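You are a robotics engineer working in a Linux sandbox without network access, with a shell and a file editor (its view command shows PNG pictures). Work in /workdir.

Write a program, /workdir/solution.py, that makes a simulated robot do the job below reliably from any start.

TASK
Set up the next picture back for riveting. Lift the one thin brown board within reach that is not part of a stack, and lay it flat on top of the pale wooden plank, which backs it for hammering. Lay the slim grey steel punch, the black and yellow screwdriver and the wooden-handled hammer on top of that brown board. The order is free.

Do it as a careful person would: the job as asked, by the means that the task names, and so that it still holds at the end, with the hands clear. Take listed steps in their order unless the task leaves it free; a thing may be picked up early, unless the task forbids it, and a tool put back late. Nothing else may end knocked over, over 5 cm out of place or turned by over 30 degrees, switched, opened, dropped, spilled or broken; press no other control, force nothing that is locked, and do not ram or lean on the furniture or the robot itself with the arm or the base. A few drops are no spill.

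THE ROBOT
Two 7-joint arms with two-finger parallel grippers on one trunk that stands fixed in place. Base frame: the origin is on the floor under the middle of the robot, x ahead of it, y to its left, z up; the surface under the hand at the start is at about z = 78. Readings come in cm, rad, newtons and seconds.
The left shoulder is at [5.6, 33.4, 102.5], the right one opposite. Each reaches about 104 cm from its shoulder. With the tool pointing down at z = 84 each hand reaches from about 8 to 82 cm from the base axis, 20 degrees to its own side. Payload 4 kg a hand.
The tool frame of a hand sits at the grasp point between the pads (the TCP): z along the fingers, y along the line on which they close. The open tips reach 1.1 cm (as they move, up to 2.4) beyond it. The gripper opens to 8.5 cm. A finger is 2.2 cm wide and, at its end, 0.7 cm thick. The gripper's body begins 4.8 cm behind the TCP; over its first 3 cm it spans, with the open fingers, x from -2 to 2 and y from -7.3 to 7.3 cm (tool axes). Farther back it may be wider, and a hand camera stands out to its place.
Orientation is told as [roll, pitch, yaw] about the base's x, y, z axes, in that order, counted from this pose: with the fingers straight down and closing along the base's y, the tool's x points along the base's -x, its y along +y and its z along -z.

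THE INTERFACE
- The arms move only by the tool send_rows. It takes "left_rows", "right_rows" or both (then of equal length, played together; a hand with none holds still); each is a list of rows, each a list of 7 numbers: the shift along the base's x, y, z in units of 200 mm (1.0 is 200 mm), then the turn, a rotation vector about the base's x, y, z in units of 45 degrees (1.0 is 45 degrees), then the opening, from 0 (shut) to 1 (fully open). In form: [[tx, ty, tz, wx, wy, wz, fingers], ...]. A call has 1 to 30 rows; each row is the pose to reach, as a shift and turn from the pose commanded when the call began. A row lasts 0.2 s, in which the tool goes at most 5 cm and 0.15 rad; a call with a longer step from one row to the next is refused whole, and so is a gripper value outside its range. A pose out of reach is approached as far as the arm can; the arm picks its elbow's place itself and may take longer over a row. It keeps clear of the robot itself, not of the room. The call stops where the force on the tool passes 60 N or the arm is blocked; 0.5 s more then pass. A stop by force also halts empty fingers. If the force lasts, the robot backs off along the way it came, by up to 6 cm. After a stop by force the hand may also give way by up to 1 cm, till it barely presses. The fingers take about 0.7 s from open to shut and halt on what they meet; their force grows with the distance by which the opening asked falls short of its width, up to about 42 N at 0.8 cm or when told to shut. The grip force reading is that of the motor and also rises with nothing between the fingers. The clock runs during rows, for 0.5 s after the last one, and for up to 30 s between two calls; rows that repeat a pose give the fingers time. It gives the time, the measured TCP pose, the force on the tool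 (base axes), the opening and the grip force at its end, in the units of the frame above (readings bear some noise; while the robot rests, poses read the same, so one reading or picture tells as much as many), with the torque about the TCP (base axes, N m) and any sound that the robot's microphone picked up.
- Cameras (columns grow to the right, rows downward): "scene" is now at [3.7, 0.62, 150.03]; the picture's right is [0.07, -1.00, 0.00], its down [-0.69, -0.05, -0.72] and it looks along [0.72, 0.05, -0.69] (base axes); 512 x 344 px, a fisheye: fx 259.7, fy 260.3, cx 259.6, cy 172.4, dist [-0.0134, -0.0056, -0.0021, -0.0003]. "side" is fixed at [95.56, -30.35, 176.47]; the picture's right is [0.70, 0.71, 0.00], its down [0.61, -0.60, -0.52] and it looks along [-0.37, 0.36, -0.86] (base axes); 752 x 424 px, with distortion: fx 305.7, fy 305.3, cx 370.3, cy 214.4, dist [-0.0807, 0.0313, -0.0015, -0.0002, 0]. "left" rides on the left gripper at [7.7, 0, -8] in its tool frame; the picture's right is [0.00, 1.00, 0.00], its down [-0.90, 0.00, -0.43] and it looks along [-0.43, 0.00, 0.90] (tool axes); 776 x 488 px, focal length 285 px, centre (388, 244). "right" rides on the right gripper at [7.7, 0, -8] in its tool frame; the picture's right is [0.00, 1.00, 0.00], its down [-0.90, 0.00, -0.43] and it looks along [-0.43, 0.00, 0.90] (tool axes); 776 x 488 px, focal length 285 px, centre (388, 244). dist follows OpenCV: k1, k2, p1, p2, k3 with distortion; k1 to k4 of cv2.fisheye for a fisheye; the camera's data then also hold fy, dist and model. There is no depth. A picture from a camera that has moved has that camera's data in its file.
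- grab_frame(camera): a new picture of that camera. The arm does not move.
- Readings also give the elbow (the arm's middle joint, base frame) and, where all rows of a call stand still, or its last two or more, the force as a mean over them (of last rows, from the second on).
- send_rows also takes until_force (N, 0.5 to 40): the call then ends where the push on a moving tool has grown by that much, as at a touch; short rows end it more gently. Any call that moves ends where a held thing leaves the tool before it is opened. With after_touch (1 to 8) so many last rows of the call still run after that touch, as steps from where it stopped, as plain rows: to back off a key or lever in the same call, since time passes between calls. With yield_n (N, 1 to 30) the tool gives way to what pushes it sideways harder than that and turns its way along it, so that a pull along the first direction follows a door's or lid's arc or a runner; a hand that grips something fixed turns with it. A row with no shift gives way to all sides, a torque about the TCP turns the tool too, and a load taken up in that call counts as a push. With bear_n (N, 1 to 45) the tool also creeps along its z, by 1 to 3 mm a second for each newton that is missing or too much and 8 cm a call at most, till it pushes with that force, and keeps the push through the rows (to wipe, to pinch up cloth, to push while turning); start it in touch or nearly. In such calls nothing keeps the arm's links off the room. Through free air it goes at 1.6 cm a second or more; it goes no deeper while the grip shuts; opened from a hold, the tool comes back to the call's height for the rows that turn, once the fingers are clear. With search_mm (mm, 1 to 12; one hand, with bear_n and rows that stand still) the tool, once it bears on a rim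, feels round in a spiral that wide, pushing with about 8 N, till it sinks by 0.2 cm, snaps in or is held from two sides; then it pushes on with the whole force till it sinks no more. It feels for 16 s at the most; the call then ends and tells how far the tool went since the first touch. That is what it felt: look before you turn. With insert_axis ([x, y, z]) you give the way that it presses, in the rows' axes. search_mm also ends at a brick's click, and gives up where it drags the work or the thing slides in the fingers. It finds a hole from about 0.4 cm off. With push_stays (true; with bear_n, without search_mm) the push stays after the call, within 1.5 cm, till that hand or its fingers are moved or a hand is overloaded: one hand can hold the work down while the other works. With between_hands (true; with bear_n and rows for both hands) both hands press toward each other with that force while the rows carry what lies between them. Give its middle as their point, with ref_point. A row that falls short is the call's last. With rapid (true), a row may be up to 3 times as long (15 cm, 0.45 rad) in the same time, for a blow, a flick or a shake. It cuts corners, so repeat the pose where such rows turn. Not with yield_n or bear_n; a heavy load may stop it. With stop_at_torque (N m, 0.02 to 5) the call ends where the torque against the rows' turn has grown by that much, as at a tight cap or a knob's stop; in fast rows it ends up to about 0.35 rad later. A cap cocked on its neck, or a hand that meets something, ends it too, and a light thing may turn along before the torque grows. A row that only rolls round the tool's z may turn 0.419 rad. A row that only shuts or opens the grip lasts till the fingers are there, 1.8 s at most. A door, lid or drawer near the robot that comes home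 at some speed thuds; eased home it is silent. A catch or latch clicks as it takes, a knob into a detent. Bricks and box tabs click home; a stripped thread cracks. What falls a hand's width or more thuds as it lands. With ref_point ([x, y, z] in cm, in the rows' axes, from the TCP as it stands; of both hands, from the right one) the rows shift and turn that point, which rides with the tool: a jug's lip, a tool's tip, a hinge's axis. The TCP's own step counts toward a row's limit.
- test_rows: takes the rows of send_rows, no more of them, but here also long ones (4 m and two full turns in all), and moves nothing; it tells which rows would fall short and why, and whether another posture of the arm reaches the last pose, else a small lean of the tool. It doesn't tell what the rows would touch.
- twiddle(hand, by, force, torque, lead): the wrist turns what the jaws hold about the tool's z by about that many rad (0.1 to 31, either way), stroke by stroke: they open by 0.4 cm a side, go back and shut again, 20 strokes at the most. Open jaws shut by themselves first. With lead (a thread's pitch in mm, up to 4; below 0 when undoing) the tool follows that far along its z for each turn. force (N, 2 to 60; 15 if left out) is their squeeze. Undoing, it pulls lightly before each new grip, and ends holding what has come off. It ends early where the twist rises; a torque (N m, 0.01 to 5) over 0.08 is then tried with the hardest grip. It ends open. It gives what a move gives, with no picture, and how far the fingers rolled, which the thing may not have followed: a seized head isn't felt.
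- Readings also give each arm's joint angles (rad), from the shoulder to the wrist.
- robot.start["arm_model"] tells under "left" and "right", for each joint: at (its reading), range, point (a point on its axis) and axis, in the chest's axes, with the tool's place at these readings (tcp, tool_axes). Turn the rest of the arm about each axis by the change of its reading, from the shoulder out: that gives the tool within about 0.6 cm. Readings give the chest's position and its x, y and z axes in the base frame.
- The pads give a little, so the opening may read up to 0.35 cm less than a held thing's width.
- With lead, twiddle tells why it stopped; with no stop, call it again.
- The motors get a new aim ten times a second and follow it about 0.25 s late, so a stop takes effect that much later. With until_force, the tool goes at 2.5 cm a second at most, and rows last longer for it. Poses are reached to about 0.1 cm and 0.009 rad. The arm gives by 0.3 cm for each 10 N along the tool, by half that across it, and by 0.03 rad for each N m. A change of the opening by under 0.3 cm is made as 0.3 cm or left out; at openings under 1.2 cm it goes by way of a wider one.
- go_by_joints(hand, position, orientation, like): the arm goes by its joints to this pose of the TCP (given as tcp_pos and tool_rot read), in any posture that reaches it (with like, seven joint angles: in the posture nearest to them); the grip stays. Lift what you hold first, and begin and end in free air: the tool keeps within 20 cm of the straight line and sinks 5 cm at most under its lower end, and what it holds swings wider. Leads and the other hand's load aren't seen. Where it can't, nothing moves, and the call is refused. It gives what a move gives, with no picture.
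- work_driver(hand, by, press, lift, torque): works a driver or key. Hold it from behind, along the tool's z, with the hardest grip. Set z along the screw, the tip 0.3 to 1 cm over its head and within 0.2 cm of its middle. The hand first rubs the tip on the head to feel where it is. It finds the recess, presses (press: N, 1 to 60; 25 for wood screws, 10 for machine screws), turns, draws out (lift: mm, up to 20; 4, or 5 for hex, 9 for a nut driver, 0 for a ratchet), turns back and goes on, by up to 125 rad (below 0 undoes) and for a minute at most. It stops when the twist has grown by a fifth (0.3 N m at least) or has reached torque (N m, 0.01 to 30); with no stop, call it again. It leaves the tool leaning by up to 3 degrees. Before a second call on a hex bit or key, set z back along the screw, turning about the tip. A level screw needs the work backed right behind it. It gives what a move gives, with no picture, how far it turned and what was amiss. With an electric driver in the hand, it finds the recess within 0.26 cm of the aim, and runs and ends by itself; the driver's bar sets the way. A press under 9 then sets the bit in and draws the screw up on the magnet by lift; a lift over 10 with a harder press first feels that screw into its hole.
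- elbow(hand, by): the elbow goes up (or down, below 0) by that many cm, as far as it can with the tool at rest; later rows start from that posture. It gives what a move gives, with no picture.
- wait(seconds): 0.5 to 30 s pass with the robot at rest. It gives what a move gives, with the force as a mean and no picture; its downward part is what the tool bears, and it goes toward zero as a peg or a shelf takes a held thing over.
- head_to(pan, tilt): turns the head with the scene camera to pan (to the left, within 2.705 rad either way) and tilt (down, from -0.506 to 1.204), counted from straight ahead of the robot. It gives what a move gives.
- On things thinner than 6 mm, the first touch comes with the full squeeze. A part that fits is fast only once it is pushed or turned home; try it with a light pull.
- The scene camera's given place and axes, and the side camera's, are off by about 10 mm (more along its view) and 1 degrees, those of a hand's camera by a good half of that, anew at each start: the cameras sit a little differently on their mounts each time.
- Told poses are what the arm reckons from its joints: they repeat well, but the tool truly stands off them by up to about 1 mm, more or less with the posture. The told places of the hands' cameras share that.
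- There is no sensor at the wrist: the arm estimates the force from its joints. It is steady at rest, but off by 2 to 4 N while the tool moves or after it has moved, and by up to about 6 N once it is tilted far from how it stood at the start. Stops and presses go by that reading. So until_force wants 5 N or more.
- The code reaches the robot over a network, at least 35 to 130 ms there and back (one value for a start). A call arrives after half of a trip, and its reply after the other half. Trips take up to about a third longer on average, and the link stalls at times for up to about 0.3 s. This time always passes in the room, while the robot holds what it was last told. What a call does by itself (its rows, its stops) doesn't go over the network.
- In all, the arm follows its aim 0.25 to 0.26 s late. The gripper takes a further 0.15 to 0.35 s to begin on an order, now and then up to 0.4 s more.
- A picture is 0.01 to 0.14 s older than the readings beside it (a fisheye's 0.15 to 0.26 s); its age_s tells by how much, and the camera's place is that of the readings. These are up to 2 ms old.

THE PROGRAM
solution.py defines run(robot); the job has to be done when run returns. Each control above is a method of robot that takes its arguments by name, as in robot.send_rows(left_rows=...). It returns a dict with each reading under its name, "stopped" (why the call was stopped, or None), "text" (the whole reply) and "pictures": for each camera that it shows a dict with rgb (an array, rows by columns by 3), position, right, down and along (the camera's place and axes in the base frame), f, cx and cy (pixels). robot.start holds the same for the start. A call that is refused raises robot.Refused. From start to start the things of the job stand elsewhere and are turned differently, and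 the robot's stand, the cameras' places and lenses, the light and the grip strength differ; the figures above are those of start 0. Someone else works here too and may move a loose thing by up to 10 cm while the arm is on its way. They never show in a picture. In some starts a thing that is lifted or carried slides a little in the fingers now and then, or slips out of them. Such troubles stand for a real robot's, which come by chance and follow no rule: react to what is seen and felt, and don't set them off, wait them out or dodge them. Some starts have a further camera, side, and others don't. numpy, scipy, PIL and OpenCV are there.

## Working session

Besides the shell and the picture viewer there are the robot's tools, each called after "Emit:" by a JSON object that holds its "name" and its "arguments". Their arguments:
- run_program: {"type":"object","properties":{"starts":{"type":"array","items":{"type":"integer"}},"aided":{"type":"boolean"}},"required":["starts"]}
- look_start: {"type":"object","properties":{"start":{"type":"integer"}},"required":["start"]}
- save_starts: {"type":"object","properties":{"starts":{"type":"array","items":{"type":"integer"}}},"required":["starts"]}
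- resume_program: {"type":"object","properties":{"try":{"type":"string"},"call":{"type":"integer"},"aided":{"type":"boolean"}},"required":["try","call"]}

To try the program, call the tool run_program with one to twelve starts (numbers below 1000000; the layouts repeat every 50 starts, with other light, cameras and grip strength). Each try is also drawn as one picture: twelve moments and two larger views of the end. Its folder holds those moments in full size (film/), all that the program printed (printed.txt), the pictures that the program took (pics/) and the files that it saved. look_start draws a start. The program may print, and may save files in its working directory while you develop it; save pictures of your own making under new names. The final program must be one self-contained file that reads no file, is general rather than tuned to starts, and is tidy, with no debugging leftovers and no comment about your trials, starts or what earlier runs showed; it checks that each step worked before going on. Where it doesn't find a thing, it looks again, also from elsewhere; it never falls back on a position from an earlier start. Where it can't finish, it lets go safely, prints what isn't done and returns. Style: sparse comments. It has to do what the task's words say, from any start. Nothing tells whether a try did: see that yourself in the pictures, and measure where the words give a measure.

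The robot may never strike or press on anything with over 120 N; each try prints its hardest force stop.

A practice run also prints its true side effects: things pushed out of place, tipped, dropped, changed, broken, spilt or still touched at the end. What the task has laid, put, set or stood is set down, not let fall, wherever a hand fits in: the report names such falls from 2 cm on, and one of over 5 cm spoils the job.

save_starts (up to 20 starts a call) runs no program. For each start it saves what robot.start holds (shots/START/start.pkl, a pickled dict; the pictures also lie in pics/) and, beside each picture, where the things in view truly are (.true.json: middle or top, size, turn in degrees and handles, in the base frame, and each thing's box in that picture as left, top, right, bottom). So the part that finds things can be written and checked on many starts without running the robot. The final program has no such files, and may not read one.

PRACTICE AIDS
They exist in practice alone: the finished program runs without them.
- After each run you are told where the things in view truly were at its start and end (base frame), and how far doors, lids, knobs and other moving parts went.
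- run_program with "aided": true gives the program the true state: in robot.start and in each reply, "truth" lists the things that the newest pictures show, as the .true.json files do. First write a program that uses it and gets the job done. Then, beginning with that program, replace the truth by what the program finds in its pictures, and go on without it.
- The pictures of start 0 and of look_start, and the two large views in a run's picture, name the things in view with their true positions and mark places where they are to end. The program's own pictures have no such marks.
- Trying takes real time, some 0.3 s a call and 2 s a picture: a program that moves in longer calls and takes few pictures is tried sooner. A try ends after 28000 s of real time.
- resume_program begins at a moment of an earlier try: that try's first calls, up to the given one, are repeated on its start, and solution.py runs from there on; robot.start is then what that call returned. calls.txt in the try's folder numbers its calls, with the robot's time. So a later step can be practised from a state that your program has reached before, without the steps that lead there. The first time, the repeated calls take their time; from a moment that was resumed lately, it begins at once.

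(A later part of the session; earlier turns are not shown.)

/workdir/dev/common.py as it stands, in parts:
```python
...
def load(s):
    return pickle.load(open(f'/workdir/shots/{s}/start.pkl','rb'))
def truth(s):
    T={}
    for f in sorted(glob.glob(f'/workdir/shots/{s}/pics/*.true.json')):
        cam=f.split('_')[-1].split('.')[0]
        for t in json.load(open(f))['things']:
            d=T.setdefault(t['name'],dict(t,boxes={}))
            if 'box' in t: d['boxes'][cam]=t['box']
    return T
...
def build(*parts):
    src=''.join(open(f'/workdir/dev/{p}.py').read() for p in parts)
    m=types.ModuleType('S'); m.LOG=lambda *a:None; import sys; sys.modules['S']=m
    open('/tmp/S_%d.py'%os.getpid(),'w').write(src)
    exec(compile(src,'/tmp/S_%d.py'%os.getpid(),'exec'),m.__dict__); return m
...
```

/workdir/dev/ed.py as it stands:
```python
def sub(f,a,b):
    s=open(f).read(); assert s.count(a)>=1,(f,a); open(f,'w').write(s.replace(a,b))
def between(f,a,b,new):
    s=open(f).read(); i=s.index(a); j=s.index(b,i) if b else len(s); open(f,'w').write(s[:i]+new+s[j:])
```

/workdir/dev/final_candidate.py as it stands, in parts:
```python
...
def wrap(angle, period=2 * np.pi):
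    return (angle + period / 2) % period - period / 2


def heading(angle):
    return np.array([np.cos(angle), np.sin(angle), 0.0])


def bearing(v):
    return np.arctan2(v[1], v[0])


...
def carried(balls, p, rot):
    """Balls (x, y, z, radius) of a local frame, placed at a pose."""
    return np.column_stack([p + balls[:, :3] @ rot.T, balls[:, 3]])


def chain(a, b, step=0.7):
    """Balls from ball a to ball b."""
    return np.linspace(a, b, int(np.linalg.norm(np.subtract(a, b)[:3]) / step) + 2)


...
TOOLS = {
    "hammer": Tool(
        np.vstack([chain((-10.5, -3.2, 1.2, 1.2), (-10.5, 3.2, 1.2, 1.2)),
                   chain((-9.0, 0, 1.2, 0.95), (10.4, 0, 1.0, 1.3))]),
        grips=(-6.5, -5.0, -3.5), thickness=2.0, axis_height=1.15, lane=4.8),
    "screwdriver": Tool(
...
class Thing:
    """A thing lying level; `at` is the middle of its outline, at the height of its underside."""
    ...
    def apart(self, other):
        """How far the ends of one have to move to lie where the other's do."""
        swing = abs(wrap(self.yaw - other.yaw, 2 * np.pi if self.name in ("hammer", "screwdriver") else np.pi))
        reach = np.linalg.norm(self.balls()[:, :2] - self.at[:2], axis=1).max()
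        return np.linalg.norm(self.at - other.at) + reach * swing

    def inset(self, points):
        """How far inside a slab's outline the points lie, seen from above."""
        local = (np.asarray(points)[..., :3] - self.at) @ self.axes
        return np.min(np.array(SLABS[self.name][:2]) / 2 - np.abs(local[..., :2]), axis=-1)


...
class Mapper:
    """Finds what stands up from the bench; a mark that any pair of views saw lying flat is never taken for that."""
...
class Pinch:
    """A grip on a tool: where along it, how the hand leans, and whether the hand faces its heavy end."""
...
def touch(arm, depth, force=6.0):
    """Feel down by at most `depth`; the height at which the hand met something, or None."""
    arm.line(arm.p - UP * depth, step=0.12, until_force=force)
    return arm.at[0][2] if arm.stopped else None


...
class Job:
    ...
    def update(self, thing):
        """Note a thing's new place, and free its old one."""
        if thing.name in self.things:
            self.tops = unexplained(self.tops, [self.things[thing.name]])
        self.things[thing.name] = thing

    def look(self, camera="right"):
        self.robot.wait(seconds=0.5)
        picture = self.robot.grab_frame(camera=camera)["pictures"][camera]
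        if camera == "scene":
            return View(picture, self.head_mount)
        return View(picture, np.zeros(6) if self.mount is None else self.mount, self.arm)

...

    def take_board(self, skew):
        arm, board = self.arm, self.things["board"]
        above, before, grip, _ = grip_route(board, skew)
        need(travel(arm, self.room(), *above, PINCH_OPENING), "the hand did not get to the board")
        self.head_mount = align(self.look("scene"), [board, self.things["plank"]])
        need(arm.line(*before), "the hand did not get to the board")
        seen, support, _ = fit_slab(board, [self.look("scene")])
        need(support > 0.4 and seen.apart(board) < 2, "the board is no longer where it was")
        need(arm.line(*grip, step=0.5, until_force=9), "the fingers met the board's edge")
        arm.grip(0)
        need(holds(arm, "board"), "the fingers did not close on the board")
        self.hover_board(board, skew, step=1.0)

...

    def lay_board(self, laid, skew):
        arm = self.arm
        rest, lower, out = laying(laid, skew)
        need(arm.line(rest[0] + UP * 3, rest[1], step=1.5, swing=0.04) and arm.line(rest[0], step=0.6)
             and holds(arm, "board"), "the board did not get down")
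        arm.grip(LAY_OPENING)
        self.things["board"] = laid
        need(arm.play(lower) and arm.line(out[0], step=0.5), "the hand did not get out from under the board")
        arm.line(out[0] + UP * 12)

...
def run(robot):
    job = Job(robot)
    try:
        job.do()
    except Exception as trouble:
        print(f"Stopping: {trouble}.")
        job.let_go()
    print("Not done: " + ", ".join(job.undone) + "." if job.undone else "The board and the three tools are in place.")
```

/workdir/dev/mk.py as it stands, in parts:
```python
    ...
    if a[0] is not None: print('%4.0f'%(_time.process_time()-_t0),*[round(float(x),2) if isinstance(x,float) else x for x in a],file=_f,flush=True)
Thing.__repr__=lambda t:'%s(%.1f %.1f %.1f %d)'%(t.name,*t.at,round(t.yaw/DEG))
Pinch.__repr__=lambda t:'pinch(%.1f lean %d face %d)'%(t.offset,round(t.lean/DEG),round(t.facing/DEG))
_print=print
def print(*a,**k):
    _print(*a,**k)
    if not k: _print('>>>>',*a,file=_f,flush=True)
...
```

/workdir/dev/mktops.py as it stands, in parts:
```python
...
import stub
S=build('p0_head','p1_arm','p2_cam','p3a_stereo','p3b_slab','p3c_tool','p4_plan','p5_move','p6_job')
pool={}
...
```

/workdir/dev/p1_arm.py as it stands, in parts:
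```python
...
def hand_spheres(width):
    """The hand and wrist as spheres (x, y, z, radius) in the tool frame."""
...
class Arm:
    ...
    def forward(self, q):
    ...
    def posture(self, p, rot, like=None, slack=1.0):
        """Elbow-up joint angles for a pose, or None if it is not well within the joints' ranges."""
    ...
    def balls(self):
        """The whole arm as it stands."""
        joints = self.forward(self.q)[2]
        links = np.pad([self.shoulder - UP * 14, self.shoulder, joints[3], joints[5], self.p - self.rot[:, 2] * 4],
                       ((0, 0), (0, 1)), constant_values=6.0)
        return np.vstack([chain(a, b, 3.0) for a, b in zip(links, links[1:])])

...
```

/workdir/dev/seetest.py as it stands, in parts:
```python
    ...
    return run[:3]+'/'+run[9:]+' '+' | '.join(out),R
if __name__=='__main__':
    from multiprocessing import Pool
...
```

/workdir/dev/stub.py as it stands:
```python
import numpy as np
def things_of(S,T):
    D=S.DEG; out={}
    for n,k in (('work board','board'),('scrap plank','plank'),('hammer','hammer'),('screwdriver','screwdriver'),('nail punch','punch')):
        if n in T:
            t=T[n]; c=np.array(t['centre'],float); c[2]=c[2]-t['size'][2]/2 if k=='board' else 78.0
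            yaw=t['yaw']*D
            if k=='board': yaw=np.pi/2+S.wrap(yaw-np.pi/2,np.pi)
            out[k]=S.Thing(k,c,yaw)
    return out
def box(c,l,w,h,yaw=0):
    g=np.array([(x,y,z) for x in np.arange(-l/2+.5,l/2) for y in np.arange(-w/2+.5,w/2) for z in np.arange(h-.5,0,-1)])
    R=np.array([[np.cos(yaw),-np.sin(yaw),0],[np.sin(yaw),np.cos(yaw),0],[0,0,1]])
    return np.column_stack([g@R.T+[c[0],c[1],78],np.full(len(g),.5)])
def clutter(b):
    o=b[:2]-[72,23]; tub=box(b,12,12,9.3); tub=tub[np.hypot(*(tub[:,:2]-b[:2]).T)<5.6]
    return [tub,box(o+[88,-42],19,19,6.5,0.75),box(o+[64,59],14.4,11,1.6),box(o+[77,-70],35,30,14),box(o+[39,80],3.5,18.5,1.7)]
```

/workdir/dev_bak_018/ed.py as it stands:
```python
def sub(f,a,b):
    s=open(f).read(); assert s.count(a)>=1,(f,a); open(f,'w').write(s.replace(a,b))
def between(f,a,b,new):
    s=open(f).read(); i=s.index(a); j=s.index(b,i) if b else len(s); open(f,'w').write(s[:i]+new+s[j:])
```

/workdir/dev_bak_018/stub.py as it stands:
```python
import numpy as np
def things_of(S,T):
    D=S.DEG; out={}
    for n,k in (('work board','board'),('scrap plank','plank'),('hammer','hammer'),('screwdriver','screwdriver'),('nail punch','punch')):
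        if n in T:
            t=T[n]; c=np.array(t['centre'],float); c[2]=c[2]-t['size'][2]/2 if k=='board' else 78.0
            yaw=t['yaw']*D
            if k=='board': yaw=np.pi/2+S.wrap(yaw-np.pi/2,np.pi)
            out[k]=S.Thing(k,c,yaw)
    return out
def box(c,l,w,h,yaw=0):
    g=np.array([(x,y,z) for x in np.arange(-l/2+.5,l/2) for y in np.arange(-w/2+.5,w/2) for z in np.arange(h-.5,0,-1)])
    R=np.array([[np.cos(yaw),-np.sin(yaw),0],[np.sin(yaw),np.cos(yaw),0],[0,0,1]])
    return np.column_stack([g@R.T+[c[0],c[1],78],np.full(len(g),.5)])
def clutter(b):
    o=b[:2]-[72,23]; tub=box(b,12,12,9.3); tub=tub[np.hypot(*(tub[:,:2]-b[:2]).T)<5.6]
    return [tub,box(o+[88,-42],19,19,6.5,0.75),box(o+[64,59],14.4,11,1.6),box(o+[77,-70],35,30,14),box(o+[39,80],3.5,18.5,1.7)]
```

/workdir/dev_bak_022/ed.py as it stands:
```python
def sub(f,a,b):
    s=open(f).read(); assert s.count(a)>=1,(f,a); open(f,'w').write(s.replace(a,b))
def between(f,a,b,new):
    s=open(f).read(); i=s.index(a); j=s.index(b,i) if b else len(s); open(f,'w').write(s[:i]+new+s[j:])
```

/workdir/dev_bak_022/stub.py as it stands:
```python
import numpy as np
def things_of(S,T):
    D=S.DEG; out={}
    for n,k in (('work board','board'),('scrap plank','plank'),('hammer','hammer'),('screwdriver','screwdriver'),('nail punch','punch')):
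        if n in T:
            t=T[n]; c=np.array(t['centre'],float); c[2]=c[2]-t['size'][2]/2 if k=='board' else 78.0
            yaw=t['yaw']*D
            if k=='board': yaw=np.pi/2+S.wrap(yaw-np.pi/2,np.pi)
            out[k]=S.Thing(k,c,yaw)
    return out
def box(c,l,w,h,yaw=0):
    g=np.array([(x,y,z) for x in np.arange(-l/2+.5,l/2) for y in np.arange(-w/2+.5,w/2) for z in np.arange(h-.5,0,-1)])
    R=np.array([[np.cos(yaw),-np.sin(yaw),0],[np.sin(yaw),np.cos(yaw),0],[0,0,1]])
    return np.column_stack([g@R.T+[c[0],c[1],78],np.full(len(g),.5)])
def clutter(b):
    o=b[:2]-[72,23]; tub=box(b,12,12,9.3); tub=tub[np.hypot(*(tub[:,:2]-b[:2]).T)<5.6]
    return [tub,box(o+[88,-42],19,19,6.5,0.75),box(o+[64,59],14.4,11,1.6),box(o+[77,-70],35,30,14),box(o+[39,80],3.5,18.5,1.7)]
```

View /workdir/dev/a.png

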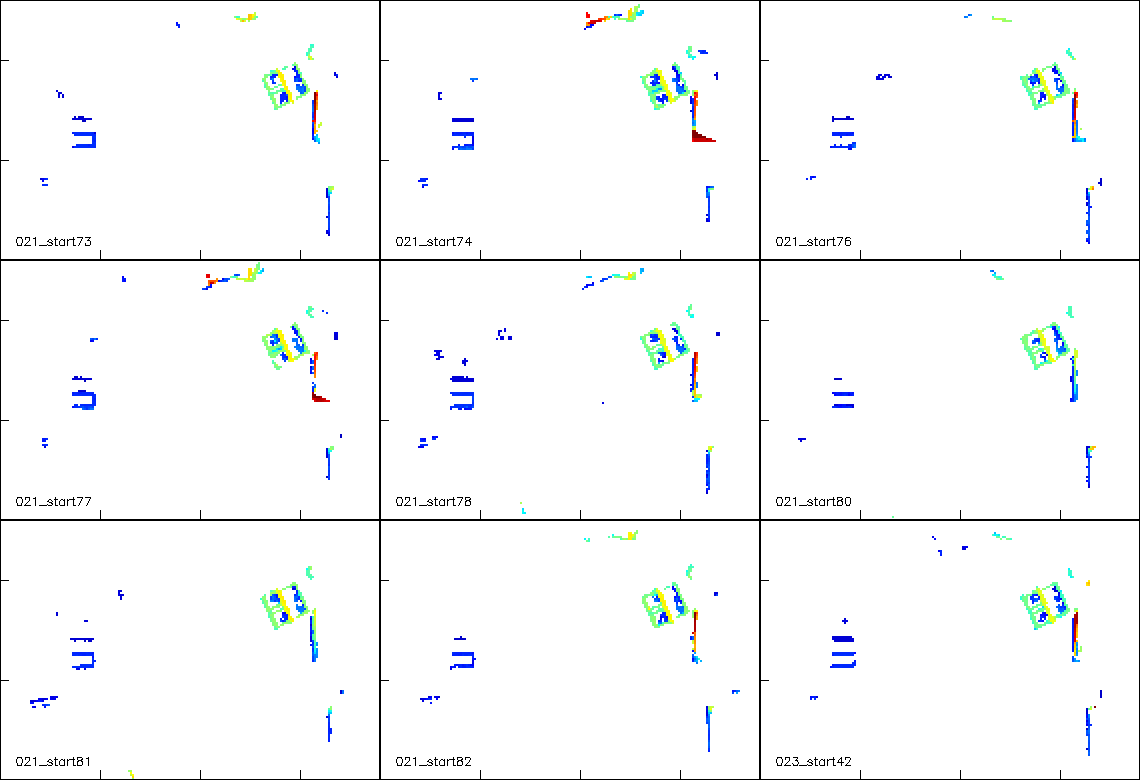

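```bash
cd /workdir/dev && cat > world.py <<'E'
"""Offline run of the job logic on random layouts; perception is stubbed by the truth."""
import os; os.environ['OMP_NUM_THREADS']=os.environ['OPENBLAS_NUM_THREADS']='1'
from common import *
import stub,sys,time,io,contextlib,traceback
cv2.setNumThreads(1)
S=build('p0_head','p1_arm','p2_cam','p3a_stereo','p3b_slab','p3c_tool','p4_plan','p5_move','p6_job'); D=S.DEG
POOL=list(pickle.load(open('/workdir/dev/tops.pkl','rb')).values())
S.Thing.__repr__=lambda t:'%s(%.1f %.1f %.1f %d)'%(t.name,*t.at,round(t.yaw/D))
S.Pinch.__repr__=lambda t:'pinch(%.1f lean %d face %d)'%(t.offset,round(t.lean/D),round(t.facing/D))
def fixed(o):
    b=stub.box; tub=b(o+[72,23],12,12,9.3); tub=tub[np.hypot(*(tub[:,:2]-o-[72,23]).T)<5.1]
    return dict(tub=tub,caddy=b(o+[88,-42],19.1,18.7,6.5,-66*D),ink=b(o+[64,59],14.4,11,1.6),stack=b(o+[72,-73],25,31,13),
      far=b(o+[126,-8],20,36,10),brush=b(o+[39,80],3.5,18.5,1.7),glue=b(o+[39,96],4.2,6.6,17.5),stamp=b(o+[60,85],3.2,6.2,7.8),
      lump=b(o+[80,57],3.7,5.8,2.1),lump2=b(o+[94,54],5,7,3),bowl=b(o+[104,-60],10,12,4.5),rim=b(o+[22,-66],28,3,1.4))
FIX0=fixed(np.zeros(2)); LOW0=np.vstack([v[v[:,2]<80.2] for v in FIX0.values()]); TREE0=S.cKDTree(LOW0[:,:2])
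def sample(seed):
    if seed<50:
        T=stub.things_of(S,truth(seed)); return T
    r=np.random.default_rng(seed); o=np.array([r.choice([-5,0,0,5]),r.choice([0,0,0,-5]),0.]); Z=np.array([0,0,78.])
    T={'board':S.Thing('board',np.array([72,23,87.25])+o,np.pi/2)}
    while 1:
        p=S.Thing('plank',Z+[r.uniform(36,58),r.uniform(0,45),0],r.uniform(0,np.pi)); bl=p.balls()
        if bl[:,0].min()<25 or np.hypot(p.at[0]-72,p.at[1]-23)<22 or TREE0.query(bl[:,:2])[0].min()<2: continue
        if p.at[0]>48 and r.random()<0.5: continue
        if not any(TREE0.query(S.Thing('board',p.at,p.yaw+k).balls()[:,:2])[0].min()>1.5 for k in (0,np.pi/2)): continue
        break
    T['plank']=S.replace(p,at=p.at+o)
    for n,(x0,x1,y0,y1) in (('hammer',(50,100,-38,12)),('screwdriver',(52,105,-36,6)),('punch',(30,72,-48,2))):
        while 1:
            t=S.Thing(n,Z+[r.uniform(x0,x1),r.uniform(y0,y1),0],r.uniform(-np.pi,np.pi)); bl=t.balls()
            if n=='screwdriver' and t.at[0]<84 and r.random()<0.7: continue
            if TREE0.query(bl[:,:2])[0].min()<3 or p.inset(bl).max()>-3: continue
            t=S.replace(t,at=t.at+o); bl=t.balls()
            if any(S.cKDTree(T[m].balls()[:,:2]).query(bl[:,:2])[0].min()<4.5 for m in S.TOOLS if m in T): continue
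            h=t.at+S.heading(t.yaw)*{'hammer':-4.4,'screwdriver':-6.4,'punch':0}[n]
            if np.hypot(h[0]-6,h[1]+33)>99: continue
            T[n]=t; break
    return T
class Hit(Exception): pass
W=types.SimpleNamespace()
def obstacles(skip=()):
    return {**W.fix,**{n:t.balls() for n,t in W.T.items() if n not in skip}}
def check(arm):
    hand=S.carried(S.hand_spheres(round(max(arm.gap,0.3),1)),arm.p,arm.rot); j=arm.forward(arm.q)[2]
    parts={'hand':hand,'fore':S.chain((*j[5],4.6),(*j[3],5.2),3)}
    if W.held and W.held[0] is arm:
        parts['load']=S.carried(W.held[2],arm.p,arm.rot)
    other=W.job_arms['left' if arm.hand=='right' else 'right']
    for part,b in parts.items():
        for n,(tree,ob) in W.trees.items():
            if W.held and n==W.held[1]: continue
            if n==W.target and part=='hand': continue
            d,i=tree.query(b[:,:3],distance_upper_bound=9); ok=np.isfinite(d)
            if not ok.any(): continue
            g=(d[ok]-b[ok,3]-ob[i[ok],3]).min()
            flat=n=='plank' or (n=='board' and W.T['board'].at[2]<81)
            if flat or (n=='tub' and part=='load' and W.held[1]=='board'): g+=0.75
            if g<W.worst[0]: W.worst=(g,arm.hand[0]+part,n,W.phase,arm.p.round(0).tolist())
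        g=(b[:,2]-b[:,3]).min()-78+0.9
        if g<W.worst[0]: W.worst=(g,arm.hand[0]+part,'bench',W.phase,arm.p.round(0).tolist())
    mine,ob=arm.balls()[5:],other.balls()
    g=(np.linalg.norm(mine[:,None,:3]-ob[None,:,:3],axis=2)).min()-11
    if g<W.worst[0]: W.worst=(g,arm.hand[0]+'arm','other arm',W.phase,arm.p.round(0).tolist())
def retree():
    for n,t in W.T.items():
        b=t.balls(); W.trees[n]=(S.cKDTree(b[:,:3]),b)
def play(self,poses,width=None,**o):
    if width is not None: self.width=width
    self.stopped=None
    if not (W.held and W.held[0] is self and self.width==0): self.gap=self.width
    for p,rot in poses:
        if o.get('until_force') and not W.held and (lambda b:(b[:,2]-b[:,3]).min())(S.carried(S.hand_spheres(self.gap),p,rot))<78.0:
            self.stopped='touch'; return False
        q=self.posture(p,rot,self.q,slack=0.0)
        if q is None: W.short+=1
        else: self.q=q
        self.p,self.rot=p,rot; self.at=(p,rot); W.rows+=1
        check(self)
    return True
def grip(self,width):
    self.width=width; self.gap=width
    if width==0:
        n=W.target; t=W.T[n]
        if n in S.TOOLS:
            y=self.rot[:,1]; dy=S.wrap(S.bearing(y)+np.pi/2-t.yaw,np.pi); g=t.at+S.heading(t.yaw)*W.pinch.offset
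            for k in np.linspace(0,1,6):
                u=S.Thing(n,g-S.heading(t.yaw+dy*k)*W.pinch.offset,t.yaw+dy*k); b=u.balls()
                for m,(tree,ob) in W.trees.items():
                    if m==n or (m=='board' and W.T['board'].at[2]<81 and t.at[2]>79) or (m=='plank' and t.at[2]>79): continue
                    d,i=tree.query(b[:,:3]); gg=(d-b[:,3]-ob[i,3]).min()
                    if gg<W.worst[0]: W.worst=(gg,'sweep '+n,m,W.phase,self.p.round(0).tolist())
            t=u
        self.gap=S.TOOLS[n].thickness if n in S.TOOLS else 0.3
        loc=lambda b:S.carried(S.carried(b,-self.p,np.eye(3)),np.zeros(3),self.rot.T)
        W.held=(self,n,loc(t.balls()),self.rot.T@(t.at-self.p),self.rot.T@t.axes)
    elif W.held:
        _,n,_,at,ax=W.held; at=self.p+self.rot@at; yaw=S.bearing((self.rot@ax)[:,0]); W.held=None
        if n=='board': W.T[n]=W.laid if W.phase=='lay' else W.T[n]
        else: W.T[n]=S.Thing(n,np.r_[at[:2],79.5 if W.T['board'].at[2]<81 and W.T['board'].inset(at)>0 else 78.],yaw)
        retree()
def settle(self,q,p,rot): self.q=q; return True
S.Arm.play,S.Arm.grip,S.Arm.settle=play,grip,settle
def wrapf(owner,name,before,after=None):
    f=getattr(owner,name)
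    def g(*a,**k):
        before(*a,**k); r=f(*a,**k)
        if after: after(*a,**k)
        return r
    setattr(owner,name,g)
def setw(**k): vars(W).update(k)
wrapf(S,'grasp',lambda arm,t,pinch,skew:(setw(target=t.name,pinch=pinch,phase='grasp '+t.name),W.notes.append('%s%s:l%d k%d'%('L' if arm.hand=='left' else '',t.name[0],round(pinch.lean/D),round(skew/D)))))
wrapf(S,'put',lambda arm,room,spot,*a:setw(phase='put '+spot.name+('' if spot.at[2]>79 else ' aside'),asides=W.asides+(spot.at[2]<79)),lambda *a:setw(target=None,phase='after put'))
wrapf(S.Job,'take_board',lambda *a:setw(target='board',phase='take'))
wrapf(S.Job,'lay_board',lambda j,laid,skew:setw(phase='lay',laid=laid),lambda *a:setw(target=None,phase='laid'))
V=lambda:types.SimpleNamespace(set_mount=lambda m:0,mask_hand=lambda:0)
S.Job.look=lambda self,camera='right':V()
S.calibrate=lambda v:np.zeros(6); S.align=lambda *a:np.zeros(6)
def tops(self,pairs):
    t=W.tops; W.tops=np.zeros((0,3)); return t
S.Mapper.tops=tops
S.find_slab=lambda name,*a,**k:W.T[name]
def fit_slab(slab,views,**k):
    if W.held: return slab,0.0,0.0
    return W.T[slab.name],1.0,0.0
S.fit_slab=fit_slab
S.refine_tool=lambda t,*a:(0.7,t)
S.Job.sightings=lambda self,name,pairs,around=None:[(0.8-0.08*sum(t.name==name and t.apart(W.T[name])<4 for t in self.failures),W.T[name])]
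if hasattr(S.Job,'find_plank'): S.Job.find_plank=lambda *a,**k:W.T['plank']
STARTS={}
def run(seed,verbose=False,T=None):
    T=T or sample(seed); o=T['board'].at[:2]-[72,23]; k=seed%50
    st=STARTS.get(k) or STARTS.setdefault(k,{a:b for a,b in load(k).items() if a!='pictures'})
    fix=fixed(o)
    setw(T=dict(T),fix=fix,trees={n:(S.cKDTree(b[:,:3]),b) for n,b in fix.items()},held=None,target=None,phase='survey',worst=(9,),short=0,rows=0,
         tops=POOL[seed%len(POOL)]+[*o,0],notes=[],asides=0,laid=None); retree()
    S.LOG=(lambda *a:a[0] and print(*a,file=sys.stderr)) if verbose else (lambda *a:None)
    robot=types.SimpleNamespace(start=st,head_to=lambda **k:0,wait=lambda **k:0,Refused=Hit)
    W.job_arms={}; init=S.Arm.__init__
    def reg(self,r,h): init(self,r,h); W.job_arms[h]=self; self.force=self.torque=None
    S.Arm.__init__=reg
    out=io.StringIO(); t=time.time()
    with contextlib.redirect_stdout(out): S.run(robot)
    S.Arm.__init__=init
    L=out.getvalue().splitlines(); ok=L[-1].startswith('The board')
    b,p=W.T['board'],W.T['plank']; off=np.linalg.norm((b.at-p.at)[:2]) if b.at[2]<81 else -1
    tag='FAIL' if not ok else 'HIT' if W.worst[0]<0 else 'ok'
    return '%d %s off%.0f yaw%d aside%d short%d %s worst %.1f %s %.0fs %s'%(seed,tag,off,b.yaw/D,W.asides,W.short,' '.join(W.notes),W.worst[0],W.worst[1:],time.time()-t,sorted(set(L[:-1])) or '')
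if __name__=='__main__':
    a=sys.argv[1:]
    if a[0]=='-v':
        for s in a[1:]: print(sample(int(s))); print(run(int(s),True))
    elif a[0]=='-l':
        for s in a[1:]: print(run(int(s)),flush=True)
    else:
        for s in range(*map(int,a)): print(run(s),flush=True)
E
(timeout 500 python world.py -l 0 1 2 3 48 > w1.txt 2>&1 &) ; timeout 500 python world.py -l 40 42 41 43 > w2.txt 2>&1; sleep 5; cat w1.txt w2.txt | cut -c1-260
```

```text
0 ok off0 yaw128 aside1 short2 h:l0 k0 s:l58 k-24 h:l0 k0 p:l0 k0 worst 0.5 ('rload', 'board', 'put hammer', [37.0, 14.0, 82.0]) 12s 
1 ok off0 yaw104 aside0 short0 s:l52 k0 h:l0 k0 p:l0 k0 worst 0.5 ('rload', 'board', 'put hammer', [38.0, 8.0, 82.0]) 5s 
2 HIT off0 yaw74 aside0 short19 s:l58 k-50 h:l24 k0 p:l12 k0 worst -0.6 ('rhand', 'caddy', 'take', [77.0, -6.0, 87.0]) 5s 
3 ok off4 yaw86 aside0 short19 s:l45 k-12 h:l12 k0 p:l-24 k0 worst 0.3 ('rload', 'plank', 'lay', [50.0, 7.0, 87.0]) 4s 
40 FAIL off0 yaw116 aside0 short20 s:l35 k0 p:l24 k0 worst -0.0 ('rarm', 'other arm', 'survey', [58.0, 16.0, 110.0]) 24s ['Leaving it for now: the hammer could not be moved.', 'Trying again: found no way to move the hammer.', 'Trying again: the hammer is not p
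42 FAIL off-1 yaw90 aside0 short20  worst -1.5 ('rarm', 'other arm', 'survey', [58.0, 16.0, 110.0]) 1s ['Stopping: found no way to lay the board.']
41 ok off0 yaw131 aside0 short0 s:l35 k0 h:l35 k0 p:l0 k0 worst 0.5 ('rload', 'board', 'put hammer', [48.0, 2.0, 82.0]) 4s 
43 ok off0 yaw94 aside0 short20 s:l45 k12 h:l35 k0 p:l0 k0 worst 0.3 ('rarm', 'other arm', 'survey', [58.0, 16.0, 110.0]) 3s 
```

```bash
cd /workdir/dev && python - <<'E'
from ed import sub
sub('world.py',"caddy=b(o+[88,-42],19.1,18.7,6.5,-66*D),","caddy=np.vstack([b(o+[88,-42],19.1,18.7,4.8,-66*D),b(o+[88,-42],1.2,18.7,6.5,-66*D)]),")
sub('world.py',"""        if q is None: W.short+=1
        else: self.q=q""","""        if q is None:
            lo,hi=self.low,self.high; self.low,self.high=lo-9,hi+9; q=self.posture(p,rot,self.q,slack=0.0); self.low,self.high=lo,hi
            W.short+=self.hand=='right' and (q is None or W.phase!='survey')
        if q is not None: self.q=q""")
E
cat w1.txt | tail -1 | cut -c1-200
(timeout 560 python world.py 0 50 2 > w1.txt 2>&1 &) ; timeout 560 python world.py 1 50 2 > w2.txt 2>&1; sleep 20; sort -n w1.txt w2.txt | grep -vE "ok .*short0 .*worst 0.5" | cut -c1-190
```

```text
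48 ok off0 yaw134 aside1 short25 h:l58 k0 s:l12 k0 h:l52 k-12 p:l0 k0 worst 0.5 ('rload', 'board', 'put hammer', [40.0, 4.0, 82.0]) 13s 
0 ok off0 yaw128 aside1 short2 h:l0 k0 s:l58 k-24 h:l0 k0 p:l0 k0 worst 0.5 ('rload', 'board', 'put hammer', [37.0, 14.0, 82.0]) 12s 
3 ok off4 yaw86 aside0 short0 s:l45 k-12 h:l12 k0 p:l-24 k0 worst 0.3 ('rload', 'plank', 'lay', [50.0, 7.0, 87.0]) 4s 
17 ok off0 yaw98 aside0 short0 s:l58 k42 h:l0 k0 p:l-12 k0 worst 0.4 ('rhand', 'hammer', 'take', [67.0, -10.0, 87.0]) 5s 
19 ok off0 yaw116 aside0 short0 s:l35 k-42 h:l52 k-12 p:l-24 k0 worst 0.4 ('rhand', 'caddy', 'grasp screwdriver', [92.0, -25.0, 80.0]) 3s 
25 ok off0 yaw86 aside1 short0 h:l12 k0 s:l58 k0 h:l0 k0 p:l0 k0 worst 0.4 ('rload', 'board', 'put hammer aside', [56.0, -2.0, 87.0]) 9s 
34 ok off0 yaw87 aside0 short0 s:l58 k34 h:l58 k-24 p:l12 k0 worst 0.0 ('rhand', 'hammer', 'grasp screwdriver', [94.0, -8.0, 79.0]) 3s 
40 FAIL off0 yaw116 aside0 short0 s:l35 k0 p:l24 k0 worst 0.8 ('rload', 'board', 'put screwdriver', [51.0, 28.0, 82.0]) 23s ['Leaving it for now: the hammer could not be moved.', 'Trying aga
42 FAIL off-1 yaw90 aside0 short0  worst 9.0 () 1s ['Stopping: found no way to lay the board.']
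47 ok off4 yaw85 aside0 short0 s:l12 k0 h:l35 k-12 p:l-24 k0 worst 0.3 ('rload', 'plank', 'lay', [49.0, 1.0, 87.0]) 5s 
48 ok off0 yaw134 aside1 short6 h:l58 k0 s:l12 k0 h:l52 k-12 p:l0 k0 worst 0.5 ('rload', 'board', 'put hammer', [40.0, 4.0, 82.0]) 12s 
```

```bash
cd /workdir/dev && cat > batch.sh <<'E'
#!/bin/bash
# batch.sh from to name
python world.py $1 $2 2 > /tmp/$3.a 2>&1 &
python world.py $(($1+1)) $2 2 > /tmp/$3.b 2>&1
wait
sort -n /tmp/$3.a /tmp/$3.b > /workdir/dev/$3.txt
awk '{print $2}' /workdir/dev/$3.txt | sort | uniq -c
E
chmod +x batch.sh; ./batch.sh 1000 1140 base; grep -v " ok " base.txt | sed 's/Trying again: //g; s/Leaving it for now: [a-z ]*\.//' | cut -c1-230
```

```text
Still running in the background as job /tmp/bash_jobs.1000/d0f0390ecf06 (pid 8731).
```

```bash
cat /tmp/bash_jobs.1000/d0f0390ecf06/stdout
```

```text
     30 FAIL
      6 HIT
    104 ok
1000 HIT off0 yaw121 aside0 short0 s:l62 k-56 h:l45 k12 p:l0 k0 worst -0.9 ('sweep screwdriver', 'hammer', 'grasp screwdriver', [97.0, -3.0, 80.0]) 4s 
1001 FAIL off0 yaw80 aside1 short0 s:l-12 k0 s:l0 k0 p:l0 k0 worst 0.8 ('rload', 'plank', 'lay', [45.0, -18.0, 87.0]) 29s ['', 'found no way to move the hammer.', 'the hammer is not plain to see where it seemed to be.']
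1003 FAIL off0 yaw118 aside0 short0 s:l12 k0 p:l0 k0 worst 0.8 ('rload', 'board', 'put screwdriver', [50.0, 20.0, 82.0]) 20s ['', 'found no way to move the hammer.', 'the hammer is not plain to see where it seemed to be.']
1012 FAIL off0 yaw115 aside0 short0 p:l0 k0 worst 0.8 ('rload', 'board', 'put punch', [43.0, 15.0, 82.0]) 35s ['', 'Leaving it for now: the screwdriver could not be moved.', 'found no way to move the hammer.', 'found no way to mov
1015 FAIL off0 yaw86 aside0 short0 h:l35 k0 p:l0 k0 worst 0.5 ('rload', 'board', 'put hammer', [36.0, 1.0, 82.0]) 20s ['', 'found no way to move the screwdriver.', 'the screwdriver is not plain to see where it seemed to be.']
1016 FAIL off-1 yaw90 aside1 short0 h:l58 k24 worst 0.6 ('rload', 'bench', 'put hammer aside', [88.0, -19.0, 80.0]) 52s ['Stopping: the screwdriver could not be moved.', 'found no way to move the screwdriver.', 'the screwdriver is
1017 HIT off0 yaw117 aside1 short0 h:l-24 k-12 s:l58 k12 h:l0 k0 p:l0 k0 worst -1.6 ('rload', 'bench', 'put hammer aside', [63.0, -18.0, 92.0]) 8s 
1031 FAIL off0 yaw92 aside0 short0 h:l24 k0 p:l35 k0 worst 0.5 ('rload', 'board', 'put hammer', [43.0, 31.0, 82.0]) 21s ['', 'found no way to move the screwdriver.', 'the screwdriver is not plain to see where it seemed to be.']
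1035 FAIL off0 yaw110 aside0 short0 h:l-24 k0 p:l-24 k0 worst 0.5 ('rload', 'board', 'put hammer', [34.0, 37.0, 82.0]) 22s ['', 'found no way to move the screwdriver.', 'the screwdriver is not plain to see where it seemed to be.']
1040 HIT off0 yaw132 aside0 short0 s:l62 k24 h:l35 k0 p:l0 k0 worst -0.5 ('rload', 'tub', 'put screwdriver', [66.0, 9.0, 99.0]) 3s 
1046 HIT off0 yaw104 aside0 short0 s:l24 k12 h:l58 k24 p:l0 k0 worst -0.5 ('rhand', 'caddy', 'grasp screwdriver', [87.0, -25.0, 80.0]) 4s 
1048 FAIL off0 yaw107 aside0 short0 s:l45 k24 p:l0 k0 worst 0.8 ('rload', 'board', 'put screwdriver', [52.0, 11.0, 82.0]) 19s ['', 'found no way to move the hammer.', 'the hammer is not plain to see where it seemed to be.']
1051 FAIL off-1 yaw90 aside0 short0  worst 9.0 () 42s ['Stopping: the hammer could not be moved.', 'found no way to move the hammer.', 'the hammer is not plain to see where it seemed to be.']
1054 FAIL off0 yaw86 aside0 short0 s:l58 k0 p:l-12 k0 worst 0.8 ('rload', 'board', 'put screwdriver', [50.0, 1.0, 82.0]) 20s ['', 'found no way to move the hammer.', 'the hammer is not plain to see where it seemed to be.']
1056 FAIL off0 yaw105 aside0 short0 s:l0 k0 p:l0 k0 worst 0.8 ('rload', 'board', 'put screwdriver', [46.0, 10.0, 82.0]) 20s ['', 'found no way to move the hammer.', 'the hammer is not plain to see where it seemed to be.']
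1057 FAIL off0 yaw80 aside0 short0 h:l35 k0 p:l0 k0 worst 0.5 ('rload', 'board', 'put hammer', [48.0, 19.0, 82.0]) 21s ['', 'found no way to move the screwdriver.', 'the screwdriver is not plain to see where it seemed to be.']
1062 FAIL off0 yaw86 aside0 short0 s:l58 k-12 p:l0 k0 worst 0.8 ('rload', 'board', 'put screwdriver', [47.0, 4.0, 82.0]) 19s ['', 'found no way to move the hammer.', 'the hammer is not plain to see where it seemed to be.']
1063 FAIL off-1 yaw90 aside0 short0  worst 9.0 () 23s ['Stopping: the hammer could not be moved.', 'found no way to move the hammer.', 'the hammer is not plain to see where it seemed to be.']
1065 HIT off0 yaw79 aside0 short0 s:l0 k0 h:l52 k-24 p:l0 k0 worst -0.2 ('rhand', 'caddy', 'grasp hammer', [98.0, -30.0, 83.0]) 4s 
1066 FAIL off4 yaw68 aside0 short0 s:l52 k0 p:l-12 k0 worst 0.4 ('rload', 'plank', 'lay', [46.0, -23.0, 87.0]) 20s ['', 'found no way to move the hammer.', 'the hammer is not plain to see where it seemed to be.']
1067 FAIL off-1 yaw90 aside1 short0 h:l35 k0 worst 0.6 ('rload', 'bench', 'put hammer aside', [82.0, -27.0, 81.0]) 25s ['Stopping: the punch could not be moved.', 'found no way to move the punch.', 'the punch is not plain to see w
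1073 FAIL off0 yaw133 aside0 short0 h:l0 k0 p:l12 k0 worst 0.5 ('rload', 'board', 'put hammer', [46.0, 13.0, 82.0]) 22s ['', 'found no way to move the screwdriver.', 'the screwdriver is not plain to see where it seemed to be.']
1078 FAIL off0 yaw79 aside0 short0 p:l0 k0 worst 0.8 ('rload', 'board', 'put punch', [53.0, 5.0, 82.0]) 36s ['', 'Leaving it for now: the screwdriver could not be moved.', 'found no way to move the hammer.', 'found no way to move 
1088 FAIL off0 yaw128 aside0 short0 s:l0 k0 p:l0 k0 worst 0.8 ('rload', 'board', 'put screwdriver', [57.0, 7.0, 82.0]) 22s ['', 'found no way to move the hammer.', 'the hammer is not plain to see where it seemed to be.']
1095 HIT off0 yaw94 aside0 short0 s:l52 k24 h:l12 k0 p:l0 k0 worst -1.2 ('sweep screwdriver', 'hammer', 'grasp screwdriver', [97.0, -15.0, 80.0]) 4s 
1098 FAIL off0 yaw98 aside0 short0 s:l35 k0 p:l-24 k0 worst 0.8 ('rload', 'board', 'put punch', [47.0, 34.0, 82.0]) 21s ['', 'found no way to move the hammer.', 'the hammer is not plain to see where it seemed to be.']
1104 FAIL off0 yaw80 aside0 short0 h:l52 k0 p:l0 k0 worst 0.5 ('rload', 'board', 'put hammer', [46.0, -5.0, 82.0]) 20s ['', 'found no way to move the screwdriver.', 'the screwdriver is not plain to see where it seemed to be.']
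1106 FAIL off4 yaw110 aside0 short0 s:l45 k24 p:l-24 k0 worst 0.8 ('rload', 'board', 'put punch', [51.0, 29.0, 82.0]) 21s ['', 'found no way to move the hammer.', 'the hammer is not plain to see where it seemed to be.']
1107 FAIL off0 yaw112 aside0 short0 s:l52 k0 p:l0 k0 worst 0.8 ('rload', 'board', 'put screwdriver', [60.0, 4.0, 82.0]) 19s ['', 'found no way to move the hammer.', 'the hammer is not plain to see where it seemed to be.']
1108 FAIL off0 yaw120 aside0 short3 s:l58 k0 h:l0 k0 worst 0.5 ('rload', 'board', 'put hammer', [53.0, 1.0, 82.0]) 20s ['', 'found no way to move the punch.', 'the punch is not plain to see where it seemed to be.']
1115 FAIL off0 yaw91 aside0 short0 s:l12 k0 p:l-12 k0 worst 0.8 ('rload', 'board', 'put screwdriver', [51.0, 10.0, 82.0]) 22s ['', 'found no way to move the hammer.', 'the hammer is not plain to see where it seemed to be.']
1117 FAIL off-1 yaw90 aside0 short0  worst 9.0 () 30s ['Stopping: the hammer could not be moved.', 'found no way to move the hammer.', 'the hammer is not plain to see where it seemed to be.']
1130 FAIL off-1 yaw90 aside0 short0  worst 9.0 () 5s ['Stopping: the hammer could not be moved.', 'found no way to move the hammer.', 'the hammer is not plain to see where it seemed to be.']
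1131 FAIL off0 yaw128 aside0 short0 h:l45 k12 p:l24 k0 worst 0.5 ('rload', 'board', 'put hammer', [40.0, 23.0, 82.0]) 20s ['', 'found no way to move the screwdriver.', 'the screwdriver is not plain to see where it seemed to be.']
1134 FAIL off2 yaw86 aside0 short0 h:l52 k-12 p:l0 k0 worst 0.5 ('rload', 'board', 'put hammer', [38.0, 8.0, 82.0]) 20s ['', 'found no way to move the screwdriver.', 'the screwdriver is not plain to see where it seemed to be.']
1135 FAIL off0 yaw104 aside0 short0 h:l45 k-24 p:l-12 k0 worst 0.5 ('rload', 'board', 'put hammer', [50.0, 15.0, 82.0]) 19s ['', 'found no way to move the screwdriver.', 'the screwdriver is not plain to see where it seemed to be.'
```

```bash
cd /workdir/dev && cat > cat.py <<'E'
from world import *
import re
def geo(T,n):
    o=T['board'].at[:2]-[72,23]; t=T[n]; b=t.balls(); F=fixed(o)
    g=t.at+S.heading(t.yaw)*S.TOOLS[n].grips[0]
    near=sorted((round(float((np.linalg.norm(b[:,None,:2]-v[None,::3,:2],axis=2)).min())),k) for k,v in {**F,**{m:T[m].balls() for m in S.TOOLS if m!=n}}.items())[:2]
    f=lambda sh:'%3.0f/%3.0f'%(np.hypot(*(g[:2]-sh)),abs(S.wrap(S.bearing(g[:2]-sh)-t.yaw,np.pi))/D)
    return '%s rel(%3.0f %3.0f) y%4d R%s L%s %s'%(n[0],*(t.at[:2]-o),t.yaw/D,f(np.array([6,-33])),f(np.array([6,33])),near)
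if sys.argv[1]=='real':
    R=[]
    for s in range(50):
        T=sample(s)
        for n in S.TOOLS: R.append((s,geo(T,n)))
    for s,g in R:
        d=int(re.search(r'R *(\d+)',g).group(1)); c=int(re.search(r'\[\((\d+)',g).group(1))
        if d>90 or c<7: print(s,g)
else:
  for l in open(sys.argv[1]):
    if ' FAIL ' in l:
        s=int(l.split()[0]); T=sample(s)
        for n in set(re.findall(r'no way to move the (\w+)',l)): print(s,'aside' if 'Stopping' in l else '     ',geo(T,n))
E
python cat.py base.txt; echo; python cat.py real
```

```text
1001       h rel( 99 -19) y -44 R 95/ 56 L104/ 17 [(10, 'far'), (13, 'caddy')]
1003       h rel( 88  -2) y -57 R 86/ 83 L 83/ 37 [(14, 'tub'), (19, 'caddy')]
1012       h rel( 95 -14) y -68 R 90/ 85 L 95/ 44 [(7, 'screwdriver'), (9, 'caddy')]
1012       s rel(103  -9) y  92 R 99/ 81 L108/ 62 [(7, 'hammer'), (13, 'far')]
1015       s rel(104 -24) y -87 R 99/ 84 L111/ 59 [(9, 'caddy'), (13, 'far')]
1016 aside s rel( 53  -5) y  26 R 49/  5 L 58/ 70 [(8, 'hammer'), (22, 'tub')]
1031       s rel(101 -32) y -43 R 97/ 46 L115/ 11 [(4, 'caddy'), (15, 'far')]
1035       s rel( 99 -30) y 110 R 90/ 68 L113/ 32 [(5, 'caddy'), (16, 'bowl')]
1048       h rel( 93   6) y 107 R 95/ 87 L 95/ 52 [(8, 'screwdriver'), (15, 'tub')]
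1051 aside h rel( 52 -11) y 106 R 44/ 87 L 70/ 21 [(17, 'punch'), (24, 'caddy')]
1054       h rel( 98 -22) y -71 R 92/ 82 L102/ 43 [(7, 'caddy'), (14, 'screwdriver')]
1056       h rel( 87   1) y -78 R 88/ 78 L 85/ 57 [(11, 'tub'), (22, 'caddy')]
1057       s rel( 92 -25) y 137 R 95/ 45 L113/  9 [(3, 'caddy'), (13, 'hammer')]
1062       h rel( 88 -12) y -63 R 88/ 81 L 93/ 38 [(5, 'screwdriver'), (8, 'caddy')]
1063 aside h rel( 54   4) y 172 R 63/ 37 L 64/ 25 [(14, 'tub'), (23, 'punch')]
1066       h rel( 86 -14) y  99 R 87/ 88 L101/ 48 [(6, 'caddy'), (7, 'screwdriver')]
1067 aside p rel( 57 -23) y -43 R 46/ 51 L 76/  9 [(8, 'hammer'), (20, 'caddy')]
1073       s rel(105 -29) y  50 R 96/ 50 L116/ 85 [(4, 'caddy'), (6, 'far')]
1078       h rel( 87 -16) y  92 R 87/ 89 L106/ 52 [(4, 'caddy'), (6, 'screwdriver')]
1078       s rel( 96 -16) y -91 R 97/ 78 L107/ 64 [(5, 'hammer'), (6, 'caddy')]
1088       h rel( 95  -9) y  98 R 87/ 87 L 98/ 52 [(10, 'caddy'), (17, 'far')]
1098       h rel( 86   8) y 120 R 91/ 83 L 89/ 40 [(6, 'tub'), (22, 'far')]
1104       s rel(102 -31) y -33 R 97/ 37 L114/  1 [(4, 'caddy'), (13, 'far')]
1106       h rel( 97  -1) y 128 R 98/ 65 L105/ 27 [(10, 'far'), (12, 'screwdriver')]
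1107       h rel( 93  -3) y 120 R 98/ 74 L104/ 36 [(7, 'screwdriver'), (15, 'far')]
1108       p rel( 72 -41) y  83 R 71/ 89 L103/ 50 [(4, 'caddy'), (13, 'stack')]
1115       h rel( 97   8) y  90 R 93/ 69 L 92/ 69 [(14, 'screwdriver'), (16, 'far')]
1117 aside h rel( 54 -35) y-125 R 57/ 52 L 85/ 77 [(13, 'screwdriver'), (15, 'punch')]
1130 aside h rel( 62   0) y 153 R 69/ 52 L 71/  4 [(8, 'screwdriver'), (13, 'punch')]
1131       s rel(103 -28) y  74 R 96/ 74 L116/ 71 [(5, 'caddy'), (8, 'hammer')]
1134       s rel(104 -35) y -72 R 97/ 74 L115/ 39 [(8, 'caddy'), (8, 'hammer')]
1135       s rel( 93  -2) y -66 R 97/ 88 L 95/ 48 [(6, 'hammer'), (19, 'tub')]

0 s rel( 96  -7) y  71 R 91/ 58 L 99/ 82 [(15, 'caddy'), (17, 'far')]
1 s rel(101  -6) y  28 R 93/ 16 L102/ 55 [(7, 'far'), (11, 'hammer')]
2 s rel( 92 -12) y  96 R 93/ 86 L104/ 56 [(10, 'caddy'), (14, 'hammer')]
4 s rel( 99   0) y  12 R 93/  5 L 97/ 36 [(8, 'far'), (24, 'hammer')]
6 s rel(104  -5) y  53 R 93/ 38 L 99/ 78 [(7, 'far'), (20, 'caddy')]
9 s rel(101 -21) y  17 R 96/ 11 L110/ 47 [(6, 'caddy'), (7, 'far')]
10 s rel( 96 -18) y 103 R 86/ 84 L102/ 44 [(6, 'caddy'), (12, 'hammer')]
12 s rel( 91 -19) y  65 R 84/ 58 L100/ 81 [(5, 'caddy'), (7, 'hammer')]
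16 s rel(101 -18) y -53 R 98/ 64 L107/ 27 [(10, 'far'), (14, 'caddy')]
19 s rel( 97 -21) y  40 R 88/ 35 L104/ 73 [(4, 'caddy'), (12, 'far')]
20 h rel( 90  -1) y 168 R 99/ 27 L104/ 11 [(15, 'far'), (18, 'tub')]
21 s rel( 98  -1) y  84 R 95/ 68 L 99/ 73 [(18, 'far'), (21, 'caddy')]
24 s rel( 91 -21) y 141 R 85/ 45 L102/  5 [(6, 'caddy'), (6, 'hammer')]
25 s rel(103  -2) y  35 R 97/ 18 L100/ 57 [(6, 'far'), (23, 'caddy')]
26 s rel(100   0) y   0 R100/ 19 L100/ 19 [(7, 'far'), (25, 'tub')]
30 s rel( 92   5) y  29 R 91/ 10 L 93/ 51 [(17, 'far'), (21, 'tub')]
32 s rel( 63 -31) y 166 R 62/ 15 L 90/ 32 [(6, 'caddy'), (16, 'punch')]
33 s rel( 74 -20) y  51 R 66/ 43 L 86/ 88 [(6, 'hammer'), (11, 'punch')]
34 s rel( 98 -13) y -54 R 93/ 69 L 99/ 29 [(11, 'hammer'), (13, 'far')]
37 s rel(101 -13) y  54 R 94/ 44 L105/ 83 [(10, 'far'), (11, 'caddy')]
39 s rel( 99  -3) y  87 R 96/ 72 L101/ 69 [(17, 'far'), (19, 'caddy')]
40 h rel( 99   1) y -39 R 96/ 62 L 92/ 21 [(10, 'far'), (19, 'tub')]
43 h rel( 98 -22) y   9 R 86/  3 L102/ 43 [(4, 'caddy'), (8, 'far')]
43 s rel( 99 -11) y -17 R 92/ 32 L 98/  8 [(8, 'far'), (8, 'hammer')]
44 s rel(102  -2) y  33 R 96/ 16 L 99/ 55 [(7, 'far'), (15, 'hammer')]
```

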